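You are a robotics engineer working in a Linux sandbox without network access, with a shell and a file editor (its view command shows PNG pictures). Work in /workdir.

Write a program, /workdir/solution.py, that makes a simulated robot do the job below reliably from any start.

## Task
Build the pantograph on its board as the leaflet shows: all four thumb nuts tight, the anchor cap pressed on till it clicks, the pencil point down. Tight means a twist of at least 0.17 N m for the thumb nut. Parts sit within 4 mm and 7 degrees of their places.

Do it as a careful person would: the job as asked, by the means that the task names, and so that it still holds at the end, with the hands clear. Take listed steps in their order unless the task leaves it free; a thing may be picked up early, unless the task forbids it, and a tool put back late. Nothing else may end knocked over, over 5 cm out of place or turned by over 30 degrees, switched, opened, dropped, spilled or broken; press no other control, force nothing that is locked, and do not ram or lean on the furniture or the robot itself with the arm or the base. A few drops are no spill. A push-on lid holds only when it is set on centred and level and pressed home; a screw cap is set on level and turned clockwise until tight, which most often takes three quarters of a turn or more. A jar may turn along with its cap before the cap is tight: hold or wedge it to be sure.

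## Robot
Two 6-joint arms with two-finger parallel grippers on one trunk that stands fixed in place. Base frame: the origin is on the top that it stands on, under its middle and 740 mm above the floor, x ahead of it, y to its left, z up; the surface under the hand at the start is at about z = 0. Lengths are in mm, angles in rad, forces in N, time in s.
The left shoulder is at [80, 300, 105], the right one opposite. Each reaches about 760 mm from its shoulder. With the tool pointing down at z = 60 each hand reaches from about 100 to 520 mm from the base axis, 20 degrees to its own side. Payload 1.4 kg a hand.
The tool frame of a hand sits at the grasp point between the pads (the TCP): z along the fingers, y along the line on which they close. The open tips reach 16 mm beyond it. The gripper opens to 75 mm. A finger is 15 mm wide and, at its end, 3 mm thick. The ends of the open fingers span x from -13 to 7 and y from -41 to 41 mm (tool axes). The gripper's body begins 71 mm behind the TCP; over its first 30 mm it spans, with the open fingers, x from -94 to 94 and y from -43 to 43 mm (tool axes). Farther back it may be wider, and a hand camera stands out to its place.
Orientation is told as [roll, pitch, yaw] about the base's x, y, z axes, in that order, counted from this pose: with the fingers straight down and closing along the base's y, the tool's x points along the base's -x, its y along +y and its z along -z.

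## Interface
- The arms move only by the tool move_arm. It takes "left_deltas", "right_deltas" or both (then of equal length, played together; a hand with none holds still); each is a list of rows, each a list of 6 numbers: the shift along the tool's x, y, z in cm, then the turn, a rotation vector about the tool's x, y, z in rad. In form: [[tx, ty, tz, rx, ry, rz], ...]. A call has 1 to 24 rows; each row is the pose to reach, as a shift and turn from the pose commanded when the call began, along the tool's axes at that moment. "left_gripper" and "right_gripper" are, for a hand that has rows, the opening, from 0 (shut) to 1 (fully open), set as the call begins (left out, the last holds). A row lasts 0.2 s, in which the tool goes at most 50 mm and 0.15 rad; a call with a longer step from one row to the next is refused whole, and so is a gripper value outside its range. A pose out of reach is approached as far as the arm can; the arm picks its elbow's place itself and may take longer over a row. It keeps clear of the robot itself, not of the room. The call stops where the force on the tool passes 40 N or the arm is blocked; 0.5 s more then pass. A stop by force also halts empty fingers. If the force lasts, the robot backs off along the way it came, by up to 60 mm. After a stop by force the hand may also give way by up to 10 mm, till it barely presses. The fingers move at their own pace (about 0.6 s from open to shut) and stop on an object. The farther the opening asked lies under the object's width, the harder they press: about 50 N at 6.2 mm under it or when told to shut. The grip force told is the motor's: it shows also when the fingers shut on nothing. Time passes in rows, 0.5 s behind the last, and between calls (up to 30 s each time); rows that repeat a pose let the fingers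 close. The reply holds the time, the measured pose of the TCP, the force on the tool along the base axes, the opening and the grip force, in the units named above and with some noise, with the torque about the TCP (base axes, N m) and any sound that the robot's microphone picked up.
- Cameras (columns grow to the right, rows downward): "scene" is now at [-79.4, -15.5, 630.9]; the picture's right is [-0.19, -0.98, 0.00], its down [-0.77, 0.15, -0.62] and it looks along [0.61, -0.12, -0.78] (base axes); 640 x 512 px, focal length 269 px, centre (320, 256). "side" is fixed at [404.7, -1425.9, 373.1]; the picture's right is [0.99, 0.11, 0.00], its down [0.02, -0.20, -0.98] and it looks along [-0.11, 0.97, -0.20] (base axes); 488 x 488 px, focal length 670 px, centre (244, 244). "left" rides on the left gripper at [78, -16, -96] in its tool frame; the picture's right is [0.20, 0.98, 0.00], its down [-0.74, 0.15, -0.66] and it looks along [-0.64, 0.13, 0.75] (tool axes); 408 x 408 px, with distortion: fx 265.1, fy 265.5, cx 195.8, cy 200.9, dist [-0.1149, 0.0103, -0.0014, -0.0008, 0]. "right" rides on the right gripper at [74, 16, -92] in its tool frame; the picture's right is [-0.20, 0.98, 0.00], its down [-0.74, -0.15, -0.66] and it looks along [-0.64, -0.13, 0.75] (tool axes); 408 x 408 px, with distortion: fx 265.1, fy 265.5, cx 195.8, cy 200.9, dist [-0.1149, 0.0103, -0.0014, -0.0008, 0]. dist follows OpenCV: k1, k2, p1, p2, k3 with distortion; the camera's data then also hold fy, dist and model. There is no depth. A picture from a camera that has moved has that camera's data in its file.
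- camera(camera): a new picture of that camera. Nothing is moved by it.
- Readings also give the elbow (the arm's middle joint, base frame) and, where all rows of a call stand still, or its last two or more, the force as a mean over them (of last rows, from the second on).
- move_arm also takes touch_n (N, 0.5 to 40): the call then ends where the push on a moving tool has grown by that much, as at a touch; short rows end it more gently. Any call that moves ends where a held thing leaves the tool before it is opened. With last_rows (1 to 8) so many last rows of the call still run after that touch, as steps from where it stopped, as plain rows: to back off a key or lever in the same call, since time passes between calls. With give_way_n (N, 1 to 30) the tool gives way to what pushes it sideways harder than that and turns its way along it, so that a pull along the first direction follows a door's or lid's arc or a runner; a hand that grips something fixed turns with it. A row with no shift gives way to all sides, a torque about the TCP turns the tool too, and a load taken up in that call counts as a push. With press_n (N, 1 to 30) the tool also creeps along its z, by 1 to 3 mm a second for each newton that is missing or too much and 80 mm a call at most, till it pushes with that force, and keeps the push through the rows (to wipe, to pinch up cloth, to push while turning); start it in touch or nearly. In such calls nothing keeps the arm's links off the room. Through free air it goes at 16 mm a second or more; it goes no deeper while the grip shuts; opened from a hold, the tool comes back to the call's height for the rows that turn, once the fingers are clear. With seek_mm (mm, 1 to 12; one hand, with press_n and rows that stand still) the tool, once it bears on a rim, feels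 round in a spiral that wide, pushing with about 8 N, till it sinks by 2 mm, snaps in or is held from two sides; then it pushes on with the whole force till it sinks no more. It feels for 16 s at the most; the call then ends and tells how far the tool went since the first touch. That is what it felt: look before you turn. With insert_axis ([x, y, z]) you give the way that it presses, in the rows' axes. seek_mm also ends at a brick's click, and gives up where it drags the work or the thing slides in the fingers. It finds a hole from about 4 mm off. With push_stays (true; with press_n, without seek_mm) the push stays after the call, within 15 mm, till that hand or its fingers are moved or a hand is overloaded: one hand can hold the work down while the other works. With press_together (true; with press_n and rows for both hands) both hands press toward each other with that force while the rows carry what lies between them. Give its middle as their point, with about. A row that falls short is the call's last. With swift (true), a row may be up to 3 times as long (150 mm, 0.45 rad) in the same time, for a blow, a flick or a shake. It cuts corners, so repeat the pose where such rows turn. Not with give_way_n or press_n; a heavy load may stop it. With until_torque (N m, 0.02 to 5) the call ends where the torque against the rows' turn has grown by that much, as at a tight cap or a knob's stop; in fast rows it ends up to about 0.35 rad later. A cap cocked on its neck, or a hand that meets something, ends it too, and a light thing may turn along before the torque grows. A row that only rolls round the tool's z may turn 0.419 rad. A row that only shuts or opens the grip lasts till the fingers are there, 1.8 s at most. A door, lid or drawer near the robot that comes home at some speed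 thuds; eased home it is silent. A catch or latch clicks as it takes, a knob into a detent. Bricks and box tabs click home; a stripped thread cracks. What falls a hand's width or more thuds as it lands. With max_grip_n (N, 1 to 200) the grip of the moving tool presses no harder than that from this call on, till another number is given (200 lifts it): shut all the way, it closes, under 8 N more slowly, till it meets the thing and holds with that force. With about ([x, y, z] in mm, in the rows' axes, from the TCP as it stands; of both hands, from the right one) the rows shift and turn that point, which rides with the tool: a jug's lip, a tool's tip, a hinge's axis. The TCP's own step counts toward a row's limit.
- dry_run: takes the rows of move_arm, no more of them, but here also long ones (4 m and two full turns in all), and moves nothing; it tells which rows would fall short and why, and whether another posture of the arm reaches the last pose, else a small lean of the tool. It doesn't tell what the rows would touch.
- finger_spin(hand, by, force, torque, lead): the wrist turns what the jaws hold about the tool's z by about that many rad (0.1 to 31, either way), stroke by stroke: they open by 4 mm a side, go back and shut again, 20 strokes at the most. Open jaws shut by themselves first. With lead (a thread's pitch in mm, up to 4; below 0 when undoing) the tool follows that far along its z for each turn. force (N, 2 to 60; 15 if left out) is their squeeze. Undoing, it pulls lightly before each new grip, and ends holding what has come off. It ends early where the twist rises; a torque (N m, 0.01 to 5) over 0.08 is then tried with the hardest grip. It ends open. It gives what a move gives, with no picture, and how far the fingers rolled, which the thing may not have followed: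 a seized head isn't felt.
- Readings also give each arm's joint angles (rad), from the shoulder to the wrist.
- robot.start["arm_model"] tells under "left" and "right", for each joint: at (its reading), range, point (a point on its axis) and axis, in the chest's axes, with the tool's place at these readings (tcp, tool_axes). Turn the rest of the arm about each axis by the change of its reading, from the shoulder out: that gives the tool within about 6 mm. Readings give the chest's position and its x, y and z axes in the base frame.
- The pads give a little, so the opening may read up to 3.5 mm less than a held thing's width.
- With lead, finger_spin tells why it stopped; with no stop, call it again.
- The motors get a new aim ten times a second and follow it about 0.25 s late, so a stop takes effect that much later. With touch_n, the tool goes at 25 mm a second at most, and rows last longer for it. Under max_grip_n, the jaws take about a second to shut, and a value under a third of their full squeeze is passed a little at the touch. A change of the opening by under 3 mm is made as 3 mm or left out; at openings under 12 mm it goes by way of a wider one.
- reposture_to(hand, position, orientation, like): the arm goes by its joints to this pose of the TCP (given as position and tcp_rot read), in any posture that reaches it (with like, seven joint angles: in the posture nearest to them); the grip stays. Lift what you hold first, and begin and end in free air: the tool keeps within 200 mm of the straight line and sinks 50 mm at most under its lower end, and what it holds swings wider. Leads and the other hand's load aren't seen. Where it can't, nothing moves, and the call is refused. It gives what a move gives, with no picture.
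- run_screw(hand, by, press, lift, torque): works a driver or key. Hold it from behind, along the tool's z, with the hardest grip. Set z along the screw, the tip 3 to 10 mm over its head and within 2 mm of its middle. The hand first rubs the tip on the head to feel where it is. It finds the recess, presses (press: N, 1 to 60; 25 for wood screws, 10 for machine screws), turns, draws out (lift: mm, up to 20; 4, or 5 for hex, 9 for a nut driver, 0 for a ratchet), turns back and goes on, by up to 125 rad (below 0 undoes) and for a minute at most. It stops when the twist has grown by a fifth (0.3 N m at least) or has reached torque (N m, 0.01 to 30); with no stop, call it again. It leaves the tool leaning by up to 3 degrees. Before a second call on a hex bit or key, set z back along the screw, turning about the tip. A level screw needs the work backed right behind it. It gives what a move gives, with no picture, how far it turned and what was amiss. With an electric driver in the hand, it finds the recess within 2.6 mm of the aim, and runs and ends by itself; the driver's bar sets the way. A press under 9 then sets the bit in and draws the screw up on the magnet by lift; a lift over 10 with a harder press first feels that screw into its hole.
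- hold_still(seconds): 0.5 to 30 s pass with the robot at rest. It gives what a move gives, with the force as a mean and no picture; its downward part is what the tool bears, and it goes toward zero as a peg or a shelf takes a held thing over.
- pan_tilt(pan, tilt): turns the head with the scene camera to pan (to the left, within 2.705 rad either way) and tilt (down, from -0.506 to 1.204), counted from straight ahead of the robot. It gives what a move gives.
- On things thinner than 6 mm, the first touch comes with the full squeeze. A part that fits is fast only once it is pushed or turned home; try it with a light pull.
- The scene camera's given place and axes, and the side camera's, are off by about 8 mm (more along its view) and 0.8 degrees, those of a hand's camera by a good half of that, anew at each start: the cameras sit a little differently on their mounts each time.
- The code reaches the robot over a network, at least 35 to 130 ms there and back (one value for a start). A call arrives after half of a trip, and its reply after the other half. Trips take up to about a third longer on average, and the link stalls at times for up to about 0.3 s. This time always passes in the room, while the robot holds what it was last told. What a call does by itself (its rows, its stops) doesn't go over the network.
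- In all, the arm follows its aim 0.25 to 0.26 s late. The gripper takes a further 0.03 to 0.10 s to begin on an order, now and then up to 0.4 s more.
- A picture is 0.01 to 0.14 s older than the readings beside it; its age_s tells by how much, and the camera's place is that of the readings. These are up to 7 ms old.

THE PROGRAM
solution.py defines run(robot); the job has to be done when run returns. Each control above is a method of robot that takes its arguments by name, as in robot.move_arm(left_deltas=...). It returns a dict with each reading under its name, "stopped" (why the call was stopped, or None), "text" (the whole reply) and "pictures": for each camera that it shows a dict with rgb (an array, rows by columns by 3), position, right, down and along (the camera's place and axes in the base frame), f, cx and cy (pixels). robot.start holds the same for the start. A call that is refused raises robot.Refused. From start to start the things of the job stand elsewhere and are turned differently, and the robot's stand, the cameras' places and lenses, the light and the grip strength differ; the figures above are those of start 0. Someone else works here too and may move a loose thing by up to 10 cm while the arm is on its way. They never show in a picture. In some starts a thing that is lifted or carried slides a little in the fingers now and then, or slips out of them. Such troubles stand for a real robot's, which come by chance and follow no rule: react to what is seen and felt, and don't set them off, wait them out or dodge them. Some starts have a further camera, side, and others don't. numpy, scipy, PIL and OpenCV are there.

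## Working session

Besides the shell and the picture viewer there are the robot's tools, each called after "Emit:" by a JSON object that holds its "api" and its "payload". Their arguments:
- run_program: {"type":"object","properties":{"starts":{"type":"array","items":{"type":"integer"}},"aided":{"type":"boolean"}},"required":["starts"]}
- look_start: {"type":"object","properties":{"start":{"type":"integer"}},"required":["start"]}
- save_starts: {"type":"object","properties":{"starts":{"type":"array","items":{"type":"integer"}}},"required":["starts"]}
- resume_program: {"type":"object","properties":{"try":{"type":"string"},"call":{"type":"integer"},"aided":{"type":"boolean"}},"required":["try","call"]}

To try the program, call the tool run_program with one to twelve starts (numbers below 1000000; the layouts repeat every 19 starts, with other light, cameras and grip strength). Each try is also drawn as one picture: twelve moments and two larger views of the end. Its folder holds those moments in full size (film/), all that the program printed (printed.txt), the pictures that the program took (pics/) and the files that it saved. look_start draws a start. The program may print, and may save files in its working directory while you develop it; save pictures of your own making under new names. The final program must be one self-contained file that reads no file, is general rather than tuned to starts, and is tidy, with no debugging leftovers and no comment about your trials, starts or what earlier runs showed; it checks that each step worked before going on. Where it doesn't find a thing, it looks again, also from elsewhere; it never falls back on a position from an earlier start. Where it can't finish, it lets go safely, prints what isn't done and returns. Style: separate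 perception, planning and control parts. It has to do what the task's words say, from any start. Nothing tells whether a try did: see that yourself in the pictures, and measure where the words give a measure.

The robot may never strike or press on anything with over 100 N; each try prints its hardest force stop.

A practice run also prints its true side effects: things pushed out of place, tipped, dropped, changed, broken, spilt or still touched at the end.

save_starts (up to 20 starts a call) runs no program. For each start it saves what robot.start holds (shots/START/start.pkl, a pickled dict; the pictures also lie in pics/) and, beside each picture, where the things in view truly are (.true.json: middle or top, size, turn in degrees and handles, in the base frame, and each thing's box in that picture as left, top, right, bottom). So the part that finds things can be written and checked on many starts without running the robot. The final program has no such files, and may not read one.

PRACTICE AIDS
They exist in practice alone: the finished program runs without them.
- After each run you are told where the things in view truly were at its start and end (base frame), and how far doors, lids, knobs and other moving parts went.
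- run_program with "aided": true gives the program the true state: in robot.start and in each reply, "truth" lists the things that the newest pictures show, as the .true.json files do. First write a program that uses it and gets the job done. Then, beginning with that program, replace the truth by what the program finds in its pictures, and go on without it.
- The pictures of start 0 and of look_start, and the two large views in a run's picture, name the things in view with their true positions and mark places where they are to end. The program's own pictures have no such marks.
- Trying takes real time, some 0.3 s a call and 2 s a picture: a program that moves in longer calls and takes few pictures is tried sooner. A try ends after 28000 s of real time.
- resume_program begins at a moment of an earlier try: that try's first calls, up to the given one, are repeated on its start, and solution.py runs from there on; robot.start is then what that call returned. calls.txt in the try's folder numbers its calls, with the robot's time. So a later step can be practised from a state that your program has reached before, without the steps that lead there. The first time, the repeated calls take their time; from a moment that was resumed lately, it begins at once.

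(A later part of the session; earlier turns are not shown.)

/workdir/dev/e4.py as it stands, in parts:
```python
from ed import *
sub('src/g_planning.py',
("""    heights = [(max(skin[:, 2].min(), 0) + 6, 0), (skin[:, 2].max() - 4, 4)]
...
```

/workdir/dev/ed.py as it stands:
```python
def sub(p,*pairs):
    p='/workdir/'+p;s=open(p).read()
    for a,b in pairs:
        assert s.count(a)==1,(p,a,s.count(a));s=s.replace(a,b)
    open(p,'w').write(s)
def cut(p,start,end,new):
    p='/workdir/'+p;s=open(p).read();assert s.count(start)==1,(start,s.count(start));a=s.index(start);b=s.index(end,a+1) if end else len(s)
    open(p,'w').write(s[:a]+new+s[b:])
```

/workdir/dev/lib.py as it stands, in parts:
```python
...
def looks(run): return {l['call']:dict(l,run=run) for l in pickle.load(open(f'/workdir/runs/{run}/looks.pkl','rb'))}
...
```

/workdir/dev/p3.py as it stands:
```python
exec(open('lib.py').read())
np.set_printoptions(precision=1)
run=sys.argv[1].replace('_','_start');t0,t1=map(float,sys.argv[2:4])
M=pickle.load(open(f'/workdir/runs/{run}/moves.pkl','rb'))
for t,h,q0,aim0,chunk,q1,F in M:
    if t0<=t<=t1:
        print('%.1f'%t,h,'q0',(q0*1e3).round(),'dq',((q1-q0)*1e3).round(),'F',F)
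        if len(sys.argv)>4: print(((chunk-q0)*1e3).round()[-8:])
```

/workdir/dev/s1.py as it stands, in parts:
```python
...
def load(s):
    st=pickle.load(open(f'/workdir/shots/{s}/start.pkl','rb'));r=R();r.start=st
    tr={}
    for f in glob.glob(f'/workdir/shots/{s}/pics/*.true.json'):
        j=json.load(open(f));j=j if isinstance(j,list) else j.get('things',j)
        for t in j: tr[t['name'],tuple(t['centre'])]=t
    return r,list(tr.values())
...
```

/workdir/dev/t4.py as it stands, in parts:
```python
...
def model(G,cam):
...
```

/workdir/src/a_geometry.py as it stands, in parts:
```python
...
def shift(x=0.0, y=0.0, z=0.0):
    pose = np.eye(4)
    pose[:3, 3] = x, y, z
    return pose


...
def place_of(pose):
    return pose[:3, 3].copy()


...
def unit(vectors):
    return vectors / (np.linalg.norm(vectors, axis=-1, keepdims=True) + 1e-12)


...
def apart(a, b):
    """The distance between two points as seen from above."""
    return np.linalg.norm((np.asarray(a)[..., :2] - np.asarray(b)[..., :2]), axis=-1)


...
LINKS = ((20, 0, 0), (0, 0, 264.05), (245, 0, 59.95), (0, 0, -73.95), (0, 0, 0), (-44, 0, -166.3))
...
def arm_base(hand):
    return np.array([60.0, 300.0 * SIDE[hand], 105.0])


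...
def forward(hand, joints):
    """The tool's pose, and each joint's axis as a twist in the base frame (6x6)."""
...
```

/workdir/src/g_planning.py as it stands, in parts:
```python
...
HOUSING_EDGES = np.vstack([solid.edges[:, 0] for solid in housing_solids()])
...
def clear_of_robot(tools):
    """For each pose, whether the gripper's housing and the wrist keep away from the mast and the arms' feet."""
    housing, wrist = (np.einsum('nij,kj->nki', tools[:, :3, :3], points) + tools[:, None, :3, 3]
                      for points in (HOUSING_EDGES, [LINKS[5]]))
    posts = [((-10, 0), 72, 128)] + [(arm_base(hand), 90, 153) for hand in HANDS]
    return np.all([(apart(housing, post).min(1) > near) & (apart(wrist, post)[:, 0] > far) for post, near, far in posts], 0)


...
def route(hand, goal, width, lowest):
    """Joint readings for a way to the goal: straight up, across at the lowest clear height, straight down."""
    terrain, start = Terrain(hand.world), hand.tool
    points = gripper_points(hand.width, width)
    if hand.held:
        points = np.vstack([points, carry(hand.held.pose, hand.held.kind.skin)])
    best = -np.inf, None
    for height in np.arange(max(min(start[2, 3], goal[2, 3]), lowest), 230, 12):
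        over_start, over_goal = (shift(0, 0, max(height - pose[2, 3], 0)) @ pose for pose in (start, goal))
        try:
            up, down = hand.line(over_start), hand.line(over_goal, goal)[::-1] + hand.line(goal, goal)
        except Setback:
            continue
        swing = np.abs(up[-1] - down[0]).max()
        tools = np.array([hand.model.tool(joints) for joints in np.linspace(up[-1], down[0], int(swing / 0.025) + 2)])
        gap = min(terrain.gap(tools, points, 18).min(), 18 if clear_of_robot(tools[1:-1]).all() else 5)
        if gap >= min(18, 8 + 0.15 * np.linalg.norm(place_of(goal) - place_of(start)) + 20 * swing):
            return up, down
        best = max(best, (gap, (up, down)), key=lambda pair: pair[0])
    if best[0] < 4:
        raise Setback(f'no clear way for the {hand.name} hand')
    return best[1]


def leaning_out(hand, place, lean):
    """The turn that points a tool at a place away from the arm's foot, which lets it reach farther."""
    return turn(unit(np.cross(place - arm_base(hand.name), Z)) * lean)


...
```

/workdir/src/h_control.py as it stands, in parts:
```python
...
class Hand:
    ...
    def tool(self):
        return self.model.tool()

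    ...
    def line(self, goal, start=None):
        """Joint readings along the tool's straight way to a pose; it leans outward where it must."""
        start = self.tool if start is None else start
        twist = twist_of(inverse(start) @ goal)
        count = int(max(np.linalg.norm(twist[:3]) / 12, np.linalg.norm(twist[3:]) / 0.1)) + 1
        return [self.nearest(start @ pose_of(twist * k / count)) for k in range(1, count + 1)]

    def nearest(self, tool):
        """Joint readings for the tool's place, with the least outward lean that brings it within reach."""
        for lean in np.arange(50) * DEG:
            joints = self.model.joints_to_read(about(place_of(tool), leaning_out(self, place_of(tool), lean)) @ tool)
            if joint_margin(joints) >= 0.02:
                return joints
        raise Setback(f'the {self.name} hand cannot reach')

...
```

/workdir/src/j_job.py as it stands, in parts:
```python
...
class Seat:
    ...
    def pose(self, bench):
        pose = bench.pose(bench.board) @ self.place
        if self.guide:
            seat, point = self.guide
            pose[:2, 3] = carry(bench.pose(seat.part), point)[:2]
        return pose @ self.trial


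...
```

```bash
cd /workdir/dev; ./lg 034_1 690 1100 'look |line up|guesses|offset' 170 | head -75
```

```text
 717.5 c403 before grip true-est [ 0.5 -0.8] low 18.0/18.2 tilt 0/0
 720.0 c405 gripped 22.3 56.0
 720.0 c405 in hand [ -1.93 0.27 -0.92 -10.98 -6.46 0.17]
 722.2 c407 grip check [-0.63 -0.07 0.19 -1.93 -3.93 3.71] true-est [ 0.8 -1.3] low 38.0/38.2 tilt 0/1
 729.6 c410 grip check [-0.69 0. 0.41 0.21 -4.77 -0.45] true-est [1.3 0.4] low 68.0/69.7 tilt 2/2
 737.0 c416 sunk 1.5
 744.8 c419 twist 165 of 165 0.14 False T [-0.02, -0.02, 0.05] F [-4.0, 3.3, -1.2] 22.3
 754.5 c426 SEATED thumb nut [-0.29 -0.16 5.96 2.48 3.35 0. ] true-est [-0.1 -0.7] low 50.0/50.8 tilt 0/0
 754.5 c426 CHECKPOINT 426 cpu 73
 754.5 c426 STROKE left 195.0 [-0.44 0.11 0.34 -0.5 0.01 1.2 ]
 769.5 c435 gripped 23.2 56.0
 776.4 c437 twist 176 of 195 0.14 False T [0.01, 0.02, 0.09] F [1.8, -2.7, 3.0] 23.2
 777.5 c439 nut [ 0.04 -0.17 5.18 -18.88 14.41 -0. ] true-est [ 0. -0.3] low 50.0/49.9 tilt 0/1
 799.3 c450 gripped 23.6 56.0
 807.1 c452 twist 176 of 195 0.14 False T [0.05, 0.01, 0.08] F [3.1, -1.9, 3.7] 23.6
 808.1 c454 nut [ 0.02 -0.09 4.84 -17.65 18.73 -0. ] true-est [-0. -0.2] low 49.0/49.5 tilt 0/2
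 830.0 c465 gripped 23.9 55.8
 836.9 c467 twist 176 of 195 0.14 False T [-0.04, 0.04, 0.06] F [3.4, -1.3, 3.4] 23.9
 838.0 c469 nut [ -0.13 -0.1 4.35 -16.81 22.53 -0. ] true-est [-0.1 -0.3] low 49.0/49.0 tilt 0/2
 854.0 c476 gripped 23.6 56.1
 861.3 c478 twist 176 of 195 0.14 False T [-0.02, 0.09, 0.06] F [2.5, -2.0, 4.0] 23.6
 862.4 c480 nut [ -0.07 -0.29 3.84 -17.35 21.27 -0. ] true-est [ 0.1 -0.4] low 48.0/48.5 tilt 0/2
 878.6 c487 gripped 23.2 55.7
 885.6 c489 twist 176 of 195 0.14 False T [0.0, 0.08, 0.06] F [3.4, -3.5, 4.0] 23.2
 886.6 c491 nut [ -0.04 -0.24 3.26 -17.89 21.91 -0. ] true-est [ 0.1 -0.3] low 48.0/47.9 tilt 0/2
 907.4 c501 gripped 22.9 56.1
 914.7 c503 twist 176 of 195 0.14 False T [-0.02, 0.08, 0.04] F [1.5, -3.3, 3.8] 22.0
 915.8 c505 nut [ -0.06 -0.2 2.84 -14.96 22.55 0. ] true-est [ 0.1 -0.3] low 48.0/47.5 tilt 0/2
 933.1 c513 gripped 22.3 56.2
 940.8 c515 twist 176 of 195 0.14 False T [-0.04, 0.03, 0.09] F [1.8, -1.7, 4.5] 22.3
 941.8 c517 nut [ 0.03 -0.18 2.25 -12.83 23.44 0. ] true-est [ 0.1 -0.3] low 47.0/46.9 tilt 0/2
 959.0 c525 gripped 22.9 56.4
 966.8 c527 twist 176 of 195 0.14 False T [-0.04, 0.15, 0.09] F [2.6, -2.6, 4.6] 22.9
 967.8 c529 nut [ -0.05 -0.19 1.81 -12.71 26.82 0. ] true-est [ 0.1 -0.3] low 47.0/46.5 tilt 0/2
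 982.6 c535 gripped 23.6 56.0
 989.5 c537 twist 176 of 195 0.14 False T [-0.02, 0.1, 0.05] F [2.2, -2.4, 4.1] 23.6
 990.6 c539 nut [-0.1 -0.2 1.44 -8.99 28.23 -0. ] true-est [ 0.1 -0.4] low 46.0/46.1 tilt 0/2
1005.3 c545 gripped 23.6 56.1
1012.3 c547 twist 176 of 195 0.14 False T [0.02, 0.11, 0.06] F [3.2, -2.6, 4.0] 23.6
1013.3 c549 nut [ 0.03 -0.18 0.64 -9.29 31.14 0. ] true-est [ 0.2 -0.2] low 46.0/45.3 tilt 0/2
1028.3 c555 gripped 23.6 56.1
1034.8 c557 twist 176 of 195 0.14 False T [0.04, 0.07, 0.04] F [3.8, -3.1, 3.5] 23.6
1036.4 c559 nut [ -0.37 -0.06 0.41 -10.13 31.51 0. ] true-est [-0.1 -0.5] low 45.0/45.0 tilt 0/2
1051.8 c565 gripped 23.6 55.7
1056.0 c566 STOPPED stopped in row 13 (left hand): the torque grew by the amount asked; the commanded pose is now the measured one
1056.0 c566 twist 87 of 195 0.14 True T [0.01, 0.02, -0.07] F [0.5, 0.3, 0.2] 23.2
1058.1 c569 nut [-0.12 -0.22 0.08 -2.7 33.02 -0. ] true-est [ 0.2 -0.4] low 45.0/44.7 tilt 0/2
1072.5 c577 gripped 23.2 56.1
1077.8 c578 STOPPED stopped in row 12 (left hand): the torque grew by the amount asked; the commanded pose is now the measured one
1077.8 c578 twist 21 of 195 0.035 True T [0.05, 0.08, -0.01] F [0.6, 0.4, -0.7] 22.0
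1080.0 c580 proof [0.01, -0.08, 0.28] lag -43 turned 0.7
1081.2 c581 proof [0.04, -0.05, 0.3] lag -45 turned 1.4
1082.4 c582 proof [0.0, -0.03, 0.31] lag -43 turned 2.4
1083.7 c583 proof [-0.06, -0.1, 0.33] lag -43 turned 3.2
1084.9 c584 proof [-0.04, 0.01, 0.32] lag -45 turned 4.0
1086.2 c585 proof [-0.02, -0.02, 0.32] lag -46 turned 4.8
1087.4 c586 proof [0.0, 0.02, 0.33] lag -47 turned 5.5
1088.6 c587 proof [0.07, -0.06, 0.33] lag -46 turned 6.5
1089.9 c588 proof [0.01, -0.05, 0.34] lag -47 turned 7.3
1091.1 c589 proof [0.05, 0.04, 0.39] lag -51 turned 7.9
1092.2 c591 nut [-0.05 -0.14 0.01 -1.01 39.77 -0. ] true-est [ 0.2 -0.2] low 45.0/44.6 tilt 0/2
1094.6 c592 DONE thumb nut on the left pivot 1
1094.6 c592 CHECKPOINT 592 cpu 81
```

```bash
cd /workdir/dev; grep -E "proof|twist.*True" ../runs/034_start1/log.txt | sed 's/  */ /g' | cut -c1-80 | tail -n +13 | awk '{printf "%s | ", ($3=="proof"? $6 : "\n" $0)}'; echo; cat > q6.py <<'E'
exec(open('lib.py').read())
M=pickle.load(open('/workdir/runs/034_start1/moves.pkl','rb'))
def dist(tools):
    housing, wrist = (np.einsum('nij,kj->nki', tools[:, :3, :3], points) + tools[:, None, :3, 3] for points in (HOUSING_EDGES, [LINKS[5]]))
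    return np.c_[apart(housing,arm_base('right')).min(1),apart(wrist,arm_base('right'))[:,0],tools[:,2,3]]
for t,h,q0,aim0,chunk,q1,F in M:
    if t>2470 and h=='right' and np.abs(chunk[-1]-q1).max()>0.1:
        print(t,'q0',q0,'q1',q1,'goal',chunk[-1]);T=np.array([forward(h,q)[0] for q in [q0,q1,*chunk[::2]]]);print(dist(T).round().T)
E
python q6.py; ls ../exp; grep -l dry_run ../exp/* ../dev/*.py
```

```text
1495.5 c784 twist 154 of 195 0.14 True T [0.15, 0.29, -0.21] F [-1.9, 2.5, -1.0] | 
1518.8 c797 twist 3 of 195 0.035 True T [-0.05, -0.05, -0.18] F [1.9, -0.2, 1.7] | 0.33] | 0.31] | 0.3] | 0.29] | 0.32] | 0.24] | 0.22] | 0.24] | 0.23] | 0.21] | 0.18] | 0.17] | 0.13] | 0.09] | 0.07] | 0.03] | 0.03] | -0.05] | 0.02] | 
1556.7 c827 twist 2 of 195 0.035 True T [-0.03, -0.04, -0.06] F [4.1, -1.3, 1.2] | 0.31] | 0.34] | 0.31] | 0.32] | 0.36] | 
1950.5 c1018 twist 86 of 195 0.14 True T [-0.11, 0.0, -0.13] F [-1.2, 0.4, 0.6]  | 
1969.9 c1031 twist 3 of 195 0.035 True T [0.05, 0.02, -0.11] F [1.0, 1.3, 0.4] 2 | 0.3] | 0.32] | 0.34] | 0.32] | 0.36] | 
2430.7 c1257 twist 68 of 195 0.14 True T [0.01, 0.14, -0.12] F [1.1, 0.1, 0.1] 2 | 
2449.4 c1268 twist 13 of 195 0.035 True T [0.08, 0.01, -0.12] F [1.0, -0.5, -0.6 | 0.33] | 0.33] | 0.33] | 0.36] | 
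2477.3 q0 [-0.56 -0.4   0.76 -0.35 -0.   -1.  ] q1 [-0.48 -0.41  0.76 -0.35 -0.   -0.11] goal [-0.43 -0.42  0.77 -0.34 -0.01  0.25]
[[ 97.  25.  92.  81.  55.  26.  18.  26.  19.]
 [167. 166. 166. 166. 164. 163. 163. 163. 163.]
 [ 78.  79.  79.  78.  78.  78.  78.  78.  78.]]
2505.6 q0 [-0.25 -0.4   0.66 -0.25 -0.01  1.05] q1 [-0.62 -0.31  0.74 -0.3   0.16  0.43] goal [-0.88 -0.24  0.8  -0.34  0.27  0.03]
[[101.  25. 100.  92.  74.  58.  38.  25.  26.  33.  24.]
 [169. 178. 169. 171. 174. 176. 177. 179. 180. 181. 182.]
 [103.  74. 101.  94.  88.  81.  76.  72.  68.  65.  63.]]
2521.0 q0 [-0.29 -0.38  0.75 -0.36 -0.01  1.08] q1 [-0.35 -0.39  0.75 -0.36 -0.01  0.36] goal [-0.4  -0.4   0.77 -0.35 -0.01 -0.17]
[[105.  24. 102.  94.  68.  41.  19.  23.  27.]
 [171. 170. 169. 170. 167. 167. 167. 166. 166.]
 [ 79.  79.  79.  79.  78.  77.  77.  77.  77.]]
2562.3 q0 [-0.5  -0.4   0.75 -0.36 -0.   -1.05] q1 [-0.41 -0.39  0.75 -0.36 -0.   -0.06] goal [-0.38 -0.39  0.76 -0.35 -0.01  0.2 ]
[[102.  32. 100.  90.  65.  37.  20.  26.  26.]
 [169. 169. 169. 169. 169. 168. 168. 168. 168.]
 [ 79.  79.  79.  79.  78.  78.  78.  78.  78.]]
2588.6 q0 [-0.25 -0.4   0.66 -0.25 -0.01  1.05] q1 [-0.63 -0.3   0.74 -0.3   0.16  0.42] goal [-0.88 -0.23  0.79 -0.34  0.27  0.03]
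[[100.  26. 100.  92.  74.  58.  38.  25.  26.  33.  24.]
 [168. 180. 169. 171. 174. 176. 178. 179. 180. 181. 182.]
 [103.  75. 101.  94.  87.  81.  76.  72.  68.  65.  63.]]
2602.4 q0 [-0.28 -0.39  0.76 -0.36 -0.01  1.08] q1 [-0.35 -0.39  0.75 -0.36 -0.01  0.31] goal [-0.4  -0.4   0.75 -0.35 -0.01 -0.17]
[[103.  22. 102.  94.  69.  41.  21.  25.  29.]
 [169. 169. 169. 169. 168. 168. 167. 167. 167.]
 [ 78.  78.  79.  78.  79.  79.  79.  79.  79.]]
calib_data.py
common.py
e1.py
e2.py
e3.py
e4.py
e5.py
e6.py
e7.py
e8.py
f1.py
f2.py
f3.py
f4.py
res.py
spin.py
../exp/e5.py
../exp/f3.py
```

```bash
cd /workdir/dev; ./lg 034_1 1460 1570 'look |line up|guesses|offset' 150; python p3.py 034_1 1519 1545 | cut -c1-170 | head -24
```

```text
1466.5 c769 twist 176 of 195 0.14 False T [-0.01, 0.07, 0.07] F [3.6, -2.8, 4.1] 23.2
1467.5 c771 nut [ 0.77 -0.15 0.11 1.38 -4.18 -0. ] true-est [-0.6 -0.1] low 45.0/44.6 tilt 0/0
1488.8 c782 gripped 22.9 55.9
1495.5 c784 STOPPED stopped in row 10 (left hand): the torque grew by the amount asked; the commanded pose is now the measured one
1495.5 c784 twist 154 of 195 0.14 True T [0.15, 0.29, -0.21] F [-1.9, 2.5, -1.0] 22.3
1497.6 c787 nut [ 0.26 0.23 -0.15 1.26 -5.58 0. ] true-est [-0.1 -0.5] low 45.0/44.3 tilt 0/0
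1517.4 c796 gripped 23.6 55.6
1518.8 c797 STOPPED stopped in row 4 (left hand): the torque grew by the amount asked; the commanded pose is now the measured one
1518.8 c797 twist 3 of 195 0.035 True T [-0.05, -0.05, -0.18] F [1.9, -0.2, 1.7] 23.6
1520.9 c799 proof [0.05, -0.01, 0.33] lag -37 turned 1.1
1522.1 c800 proof [0.01, -0.04, 0.31] lag -38 turned 2.0
1523.4 c801 proof [0.03, -0.04, 0.3] lag -38 turned 2.9
1524.6 c802 proof [-0.05, -0.06, 0.29] lag -36 turned 3.9
1525.8 c803 proof [0.05, 0.06, 0.32] lag -43 turned 4.4
1527.1 c804 proof [0.04, 0.04, 0.24] lag -38 turned 5.6
1528.3 c805 proof [0.03, 0.06, 0.22] lag -39 turned 6.5
1529.6 c806 proof [-0.06, 0.02, 0.24] lag -35 turned 7.6
1530.8 c807 proof [0.06, 0.1, 0.23] lag -36 turned 8.4
1532.1 c808 proof [-0.02, 0.07, 0.21] lag -34 turned 9.4
1533.3 c809 proof [-0.07, -0.03, 0.18] lag -34 turned 10.3
1534.6 c810 proof [-0.07, -0.04, 0.17] lag -27 turned 11.6
1535.8 c811 proof [-0.07, -0.02, 0.13] lag -25 turned 12.6
1537.0 c812 proof [-0.08, 0.01, 0.09] lag -19 turned 13.9
1538.3 c813 proof [-0.07, 0.0, 0.07] lag -11 turned 15.2
1539.5 c814 proof [0.08, 0.1, 0.03] lag -15 turned 15.8
1540.8 c815 proof [-0.02, -0.03, 0.03] lag -14 turned 16.8
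1542.0 c816 proof [-0.02, 0.03, -0.05] lag -9 turned 18.0
1543.3 c817 proof [0.04, 0.06, 0.02] lag -9 turned 18.6
1544.3 c819 nut [ 0.24 -0.15 0.03 8.88 -15.02 0. ] true-est [ 0. -0.1] low 45.0/44.5 tilt 0/1
1555.4 c826 gripped 23.6 55.8
1556.7 c827 STOPPED stopped in row 3 (left hand): the torque grew by the amount asked; the commanded pose is now the measured one
1556.7 c827 twist 2 of 195 0.035 True T [-0.03, -0.04, -0.06] F [4.1, -1.3, 1.2] 23.6
1558.8 c829 proof [0.0, -0.09, 0.31] lag -43 turned 0.8
1560.0 c830 proof [-0.02, -0.14, 0.34] lag -43 turned 1.7
1561.3 c831 proof [-0.05, -0.03, 0.31] lag -43 turned 2.6
1562.5 c832 proof [-0.05, -0.04, 0.32] lag -50 turned 3.1
1564.0 c833 proof [0.0, -0.04, 0.36] lag -51 turned 4.0
1565.0 c835 nut [ 0.1 -0.44 0.5 16.8 -19.64 -0. ] true-est [0.2 0.3] low 45.0/44.9 tilt 0/1
1567.5 c836 DONE thumb nut on the top pivot 0
1567.5 c836 CHECKPOINT 836 cpu 99
1520.9 left q0 [-504.  473. -112. -409.    0. 1222.] dq [ -1.   5.  -4.   2.  -2. -27.] F [-5.8  2.1  0.6  0.1 -0.   0.3]
1522.1 left q0 [-505.  478. -116. -406.   -2. 1195.] dq [ -1.   9. -13.  11.  -0. -15.] F [-6.4  2.   0.4  0.  -0.   0.3]
1523.4 left q0 [-506.  487. -129. -396.   -3. 1180.] dq [ -0.  -1.   1.  -4.  -0. -16.] F [-3.6  1.8 -0.1  0.  -0.   0.3]
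1524.6 left q0 [-506.  486. -128. -400.   -3. 1164.] dq [ -1.   8. -12.   8.   1. -18.] F [-4.2  1.9  0.  -0.1 -0.1  0.3]
1525.8 left q0 [-508.  494. -140. -392.   -2. 1147.] dq [ 0.  0. -0. -2. -1. -9.] F [-3.6  1.1  0.1  0.1  0.1  0.3]
1527.1 left q0 [-508.  494. -140. -393.   -3. 1137.] dq [ -1.   5.  -8.   4.   0. -20.] F [-4.5  2.7  0.3  0.   0.   0.2]
1528.3 left q0 [-508.  499. -148. -389.   -3. 1117.] dq [ -1.  -1.   1.  -3.   0. -15.] F [-5.5  2.5  0.2  0.   0.1  0.2]
1529.6 left q0 [-509.  498. -147. -392.   -2. 1102.] dq [ -1.   9. -14.  10.  -1. -19.] F [-2.3  0.8  0.2 -0.1  0.   0.2]
1530.8 left q0 [-510.  507. -161. -382.   -3. 1083.] dq [ -1.  -2.   3.  -6.   1. -15.] F [-2.9  1.6  0.1  0.1  0.1  0.2]
1532.1 left q0 [-511.  505. -158. -388.   -2. 1068.] dq [ -0.   3.  -5.   1.  -1. -18.] F [-1.5  0.6  0.3 -0.   0.1  0.2]
1533.3 left q0 [-511.  508. -162. -387.   -3. 1050.] dq [ -1.   4.  -6.   5.   1. -16.] F [-5.2  3.5 -0.5 -0.1 -0.   0.2]
1534.6 left q0 [-513.  512. -168. -381.   -1. 1034.] dq [ -1.   1.  -2.  -1.  -1. -22.] F [-6.8  3.5  0.  -0.1 -0.   0.2]
1535.8 left q0 [-513.  513. -170. -383.   -2. 1012.] dq [ -1.   5.  -8.   4.   0. -18.] F [-5.8  3.8 -1.6 -0.1 -0.   0.1]
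1537.0 left q0 [-514.  519. -178. -379.   -2.  994.] dq [ -1.   3.  -5.   1.   1. -22.] F [-5.5  4.   1.6 -0.1  0.   0.1]
1538.3 left q0 [-516.  522. -183. -378.   -1.  973.] dq [ -1.   3.  -5.   1.  -0. -23.] F [-5.6  3.5 -0.1 -0.1  0.   0.1]
1539.5 left q0 [-517.  525. -188. -376.   -1.  950.] dq [ -1.   0.  -1.  -2.  -1. -12.] F [-5.   1.5  0.3  0.1  0.1  0. ]
1540.8 left q0 [-518.  525. -189. -378.   -2.  938.] dq [ -2.   3.  -5.   2.   1. -17.] F [-4.4  3.5 -0.3 -0.  -0.   0. ]
1542.0 left q0 [-520.  528. -194. -375.   -1.  921.] dq [ -3.   1.  -2.  -1.   2. -20.] F [-6.   3.  -0.1 -0.   0.  -0.1]
1543.3 left q0 [-522.  529. -196. -377.    1.  901.] dq [ -1.   0.  -1.  -2.  -1. -10.] F [-3.2  3.6  0.4  0.   0.1  0. ]
1544.3 left q0 [-523.  529. -196. -379.    1.  891.] dq [ 1. -1. -1.  2. -0. -1.] F [-0.5  0.9 -0.3  0.   0.  -0. ]
```

```bash
cd /workdir/dev; cat > t9.py <<'E'
import pickle,sys,numpy as np
L=pickle.load(open('/workdir/runs/%s/looks.pkl'%sys.argv[1].replace('_','_start'),'rb'))
a,b=map(int,sys.argv[2:4]);p=np.array(list(map(float,sys.argv[4:6])))
for l in L:
    if a<=l['call']<=b:
        print(l['call'],' | '.join('%s %s y%d t%d'%(t['name'][:9],[int(v) for v in t['centre']],t['yaw'],t['tilt']) for t in l['truth'] if 'yaw' in t and (np.linalg.norm(np.array(t['centre'][:2])-p)<12 or t['name']=='pantograph board')))
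E
python t9.py 034_1 755 836 380 84; echo; python t9.py 034_1 550 592 307 145; echo; python t9.py 034_1 1005 1045 319 11;  echo; python t9.py 034_1 1240 1280 246 72
```

```text
759 pantograp [308, 78, 23] y-85 t0 | pivot [380, 84, 32] y29 t0 | thumb nut [380, 84, 53] y144 t0
762 pantograp [308, 78, 23] y-85 t0 | pivot [380, 84, 32] y29 t0 | thumb nut [380, 84, 53] y144 t0
771 pantograp [308, 78, 23] y-85 t0 | pivot [380, 84, 32] y29 t0 | thumb nut [380, 84, 52] y-30 t0
774 pantograp [308, 78, 23] y-85 t0 | pivot [380, 84, 32] y29 t0 | thumb nut [380, 84, 52] y-30 t0
787 pantograp [308, 78, 23] y-85 t0 | pivot [380, 84, 32] y29 t0 | thumb nut [380, 84, 52] y-177 t0
790 pantograp [308, 78, 23] y-85 t0 | pivot [380, 84, 32] y29 t0 | thumb nut [380, 84, 52] y-177 t0
819 pantograp [308, 78, 23] y-85 t0 | pivot [380, 84, 32] y29 t0 | thumb nut [380, 84, 52] y176 t0
821 pantograp [308, 78, 23] y-85 t0 | pivot [380, 84, 32] y29 t0 | thumb nut [380, 84, 52] y176 t0
835 pantograp [308, 78, 23] y-85 t0 | pivot [380, 84, 32] y29 t0 | thumb nut [380, 84, 52] y170 t0

552 pantograp [308, 78, 23] y-85 t0 | pivot [307, 145, 32] y150 t0 | plain lon [307, 145, 33] y140 t0 | thumb nut [307, 145, 53] y-89 t0
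559 pantograp [308, 78, 23] y-85 t0 | pivot [307, 145, 32] y150 t0 | plain lon [307, 145, 33] y140 t0 | thumb nut [307, 145, 52] y96 t0
562 pantograp [308, 78, 23] y-85 t0 | pivot [307, 145, 32] y150 t0 | plain lon [307, 145, 33] y140 t0 | thumb nut [307, 145, 52] y96 t0
569 pantograp [308, 78, 23] y-85 t0 | pivot [307, 145, 32] y150 t0 | plain lon [308, 145, 33] y140 t0 | thumb nut [307, 145, 52] y10 t0
572 pantograp [308, 78, 23] y-85 t0 | pivot [307, 145, 32] y150 t0 | plain lon [308, 145, 33] y140 t0 | thumb nut [307, 145, 52] y10 t0
591 pantograp [308, 78, 23] y-85 t0 | pivot [307, 145, 32] y151 t0 | plain lon [308, 145, 33] y140 t0 | thumb nut [307, 145, 52] y-9 t0

1006 pantograp [308, 78, 23] y-85 t0 | pivot [319, 11, 32] y-91 t0 | socket ba [318, 12, 48] y-131 t0 | thumb nut [319, 11, 52] y168 t0
1009 pantograp [308, 78, 23] y-85 t0 | pivot [319, 11, 32] y-91 t0 | socket ba [318, 12, 48] y-131 t0 | thumb nut [319, 11, 52] y168 t0
1021 pantograp [308, 78, 23] y-85 t0 | pivot [319, 11, 32] y-91 t0 | socket ba [318, 12, 48] y-131 t0 | thumb nut [319, 11, 52] y81 t0
1024 pantograp [308, 78, 23] y-85 t0 | pivot [319, 11, 32] y-91 t0 | socket ba [318, 12, 48] y-131 t0 | thumb nut [319, 11, 52] y81 t0
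1039 pantograp [308, 78, 23] y-85 t0 | pivot [319, 11, 32] y-91 t0 | socket ba [318, 12, 48] y-131 t0 | thumb nut [319, 11, 52] y73 t0
1044 pantograp [308, 78, 23] y-85 t0 | pivot [319, 11, 32] y-91 t0 | socket ba [318, 12, 48] y-131 t0 | thumb nut [319, 11, 52] y73 t0

1241 pantograp [308, 78, 23] y-85 t0 | tracer pi [246, 72, 32] y-151 t1 | thumb nut [246, 73, 53] y-1 t1
1249 pantograp [308, 78, 23] y-85 t0 | tracer pi [246, 72, 32] y-151 t0 | thumb nut [246, 73, 52] y-168 t0
1252 pantograp [308, 78, 23] y-85 t0 | tracer pi [246, 72, 32] y-151 t0 | thumb nut [246, 73, 52] y-168 t0
1260 pantograp [308, 78, 23] y-85 t0 | tracer pi [246, 72, 32] y-151 t0 | thumb nut [246, 72, 52] y119 t0
1263 pantograp [308, 78, 23] y-85 t0 | tracer pi [246, 72, 32] y-151 t0 | thumb nut [246, 72, 52] y119 t0
1275 pantograp [308, 78, 23] y-85 t0 | tracer pi [246, 72, 32] y-152 t0 | thumb nut [246, 72, 52] y102 t0
```

```bash
cd /workdir/dev; ./lg 034_17 60 160 'look |line up|guesses' 150 | grep -B1 -A4 -E "sunk 1.5|PLAN|in hand" | grep -v "^--" | cut -c1-130; python t9.py 034_17 50 112 379 51 | cut -c1-120 | awk 'NR%3==0'; python t9.py 034_1 176 204 246 72 | cut -c1-120
```

```text
 67.8 c27 ADOPTED black pivot true-est [-0.1 -1.6] low 0.0/-0.0 tilt 0/0
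 67.8 c27 PLAN black pivot cost 2.7 take 0.7 direct 2.7 right final grip [ 0. 0. 36.] lean -0 q [-0.03 0.76 -0.43 -0.31 -0.02 -1.1
 78.8 c37 before grip true-est [-0.8 -1.1] low 0.0/-0.3 tilt 0/0
 81.0 c39 gripped 5.0 51.1
 81.0 c39 in hand [ 0.47 -0.18 -1.05 -1.38 3.53 -1.55]
 83.0 c41 grip check [ 0.35 -0.29 0.36 -1.15 -6.55 -79.52] true-est [-0.6 -0.8] low 16.0/15.8 tilt 1/1
 88.9 c44 grip check [ 0.16 -0.1 0.15 -0.32 -1.27 -21.31] true-est [-0.2 0.5] low 63.0/62.7 tilt 3/3
 91.6 c46 offset [-1.04 -0.95 11.66 -1.48 -3.06 1.29] true-est [-0.1 0.8] low 24.0/22.7 tilt 0/0
 94.1 c49 offset [-0.04 0.07 10.98 4.83 -7.93 0.95] true-est [-0. 0.7] low 23.0/22.0 tilt 0/1
 95.3 c51 offset [-0.15 0.22 11.65 5.13 -7.19 0.23] true-est [-0.2 0.6] low 23.0/22.7 tilt 0/1
 97.2 c52 sunk 1.5
 97.2 c53 offset [ 0.75 0.1 6.1 -2.57 -15.19 -0.43] true-est [-0.1 1.4] low 18.0/17.1 tilt 1/1
 98.7 c54 sunk 3.5
 98.7 c55 offset [ 0.83 0.15 5.94 -4. -16.04 -0.82] true-est [-0.2 1.5] low 17.0/16.9 tilt 1/1
 98.7 c55 NOT IN black pivot
 109.9 c68 offset [-0.36 0.23 11.65 10.24 -0.68 1.34] true-est [-0.1 0.5] low 23.0/22.7 tilt 1/1
 111.8 c69 sunk 1.5
 111.8 c70 offset [ 0.61 -0.06 6.17 3.74 -7.73 0.61] true-est [0.1 0.4] low 18.0/17.2 tilt 0/0
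 113.3 c71 sunk 3.5
 113.3 c72 offset [ 0.6 0.08 6.09 2.74 -7.91 0.49] true-est [-0.1 0.4] low 18.0/17.1 tilt 0/0
 113.3 c72 NOT IN black pivot
 125.6 c82 offset [-0.04 0.51 12.34 15.15 0.75 3.99] true-est [-0.4 0.7] low 24.0/23.3 tilt 1/1
 127.7 c83 sunk 1.5
 127.7 c84 offset [ 0.63 -0.41 7.35 3.2 -5.98 3.59] true-est [-0.7 0.5] low 19.0/18.4 tilt 0/0
 129.4 c85 sunk 3.5
 129.4 c86 offset [ 0.8 -0.02 6.84 3.97 -5.86 3.02] true-est [-0.1 0.6] low 18.0/17.9 tilt 0/0
 129.4 c86 NOT IN black pivot
 152.3 c105 offset [-0.46 0.15 12.74 1.2 0.78 -1.81] true-est [-0.2 0.4] low 24.0/23.8 tilt 0/0
 154.3 c106 sunk 1.5
 154.3 c107 offset [ 0.38 -0.46 6.08 -5.74 -8.88 -1.87] true-est [0.5 1. ] low 18.0/17.1 tilt 0/1
 155.8 c108 sunk 3.5
 155.8 c109 offset [ 0.34 -0.36 -0.59 -12.89 -15.99 -2.44] true-est [0.3 1. ] low 11.0/10.3 tilt 1/1
 160.0 c113 SEATED black pivot [ -0.2 -0.02 -0.03 0.41 -6.39 -18.92] true-est [ 0. -0.4] low 11.0/11.0 tilt 0/0
55 pantograp [384, -16, 23] y-90 t0 | pivot [389, 52, 39] y-144 t1
62 pantograp [384, -16, 23] y-90 t0 | pivot [390, 53, 46] y-143 t1
68 pantograp [384, -16, 23] y-90 t0 | pivot [389, 52, 44] y-143 t1
74 pantograp [384, -16, 23] y-90 t0 | pivot [388, 52, 67] y-143 t2
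82 pantograp [384, -16, 23] y-90 t0 | pivot [389, 52, 45] y-131 t1
88 pantograp [384, -16, 23] y-90 t0 | pivot [389, 53, 65] y-131 t4
99 pantograp [384, -16, 23] y-90 t0 | pivot [386, 54, 44] y-154 t0
107 pantograp [384, -16, 23] y-90 t0 | pivot [389, 52, 39] y-155 t0
176 pantograp [308, 78, 23] y-85 t0 | tracer pi [246, 72, 45] y-141 t1
178 pantograp [308, 78, 23] y-85 t0 | tracer pi [246, 73, 45] y-142 t1
180 pantograp [308, 78, 23] y-85 t0 | tracer pi [246, 72, 39] y-142 t0
182 pantograp [308, 78, 23] y-85 t0 | tracer pi [246, 72, 39] y-142 t0
184 pantograp [308, 78, 23] y-85 t0 | tracer pi [246, 72, 75] y-142 t0
186 pantograp [308, 78, 23] y-85 t0 | tracer pi [245, 73, 43] y-143 t1
189 pantograp [308, 78, 23] y-85 t0 | tracer pi [247, 74, 47] y-143 t0
191 pantograp [308, 78, 23] y-85 t0 | tracer pi [246, 74, 47] y-143 t0
193 pantograp [308, 78, 23] y-85 t0 | tracer pi [246, 74, 46] y-143 t0
195 pantograp [308, 78, 23] y-85 t0 | tracer pi [246, 74, 46] y-143 t0
197 pantograp [308, 78, 23] y-85 t0 | tracer pi [246, 73, 46] y-143 t0
199 pantograp [308, 78, 23] y-85 t0 | tracer pi [246, 72, 39] y-143 t1
201 pantograp [308, 78, 23] y-85 t0 | tracer pi [246, 72, 32] y-143 t1
```

```bash
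cd /workdir/dev; python - <<'E'
from ed import *
sub('src/g_planning.py',
('''    """Joint readings for a way to the goal: straight up, across at the lowest clear height, straight down."""''',
'''    """Joint readings for a way to the goal: straight up, across at the lowest clear height, straight down. Near the
    arm's foot the way across may have to bulge outward."""'''),
('''    for height in np.arange(max(min(start[2, 3], goal[2, 3]), lowest), 230, 12):
        over_start, over_goal = (shift(0, 0, max(height - pose[2, 3], 0)) @ pose for pose in (start, goal))
        try:
            up, down = hand.line(over_start), hand.line(over_goal, goal)[::-1] + hand.line(goal, goal)
        except Setback:
            continue
        swing = np.abs(up[-1] - down[0]).max()
        tools = np.array([hand.model.tool(joints) for joints in np.linspace(up[-1], down[0], int(swing / 0.025) + 2)])
        gap = min(terrain.gap(tools, points, 18).min(), 18 if clear_of_robot(tools[1:-1]).all() else 5)
        if gap >= min(18, 8 + 0.15 * np.linalg.norm(place_of(goal) - place_of(start)) + 20 * swing):
            return up, down
        best = max(best, (gap, (up, down)), key=lambda pair: pair[0])
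''','''    for radius, height in itertools.product((0, 230), np.arange(max(min(start[2, 3], goal[2, 3]), lowest), 230, 12)):
        ends = [shift(0, 0, max(height - pose[2, 3], 0)) @ pose for pose in (start, goal)]
        try:
            up, down = hand.line(ends[0]), hand.line(ends[1], goal)[::-1] + hand.line(goal, goal)
            across = [hand.nearest(outward(hand, pose, radius)) for pose in ends] + down[:1]
        except Setback:
            continue
        tools = np.array([hand.model.tool(joints) for a, b in zip(up[-1:] + across, across)
                          for joints in np.linspace(a, b, int(np.abs(b - a).max() / 0.025) + 2)])
        clear = clear_of_robot(tools)
        gap = min(terrain.gap(tools, points, 18).min(), 18 if np.abs(np.diff(1 * np.r_[False, clear, False])).sum() == 2 else 5)
        if gap >= min(18, 8 + 0.15 * np.linalg.norm(place_of(goal) - place_of(start)) + 20 * np.abs(up[-1] - down[0]).max()):
            return up, across, down
        best = max(best, (gap, (up, across, down)), key=lambda pair: pair[0])
'''),
('''def leaning_out(hand, place, lean):''','''def outward(hand, pose, radius):
    """The pose, moved out to this distance from the arm's foot if it is nearer."""
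    ray = (place_of(pose) - arm_base(hand.name)) * [1, 1, 0]
    return shift(*unit(ray) * max(radius - np.linalg.norm(ray), 0)) @ pose


def leaning_out(hand, place, lean):'''))
E
grep -n "np.diff(1" ../src/g_planning.py
```

```text
56:        gap = min(terrain.gap(tools, points, 18).min(), 18 if np.abs(np.diff(1 * np.r_[False, clear, False])).sum() == 2 else 5)
```

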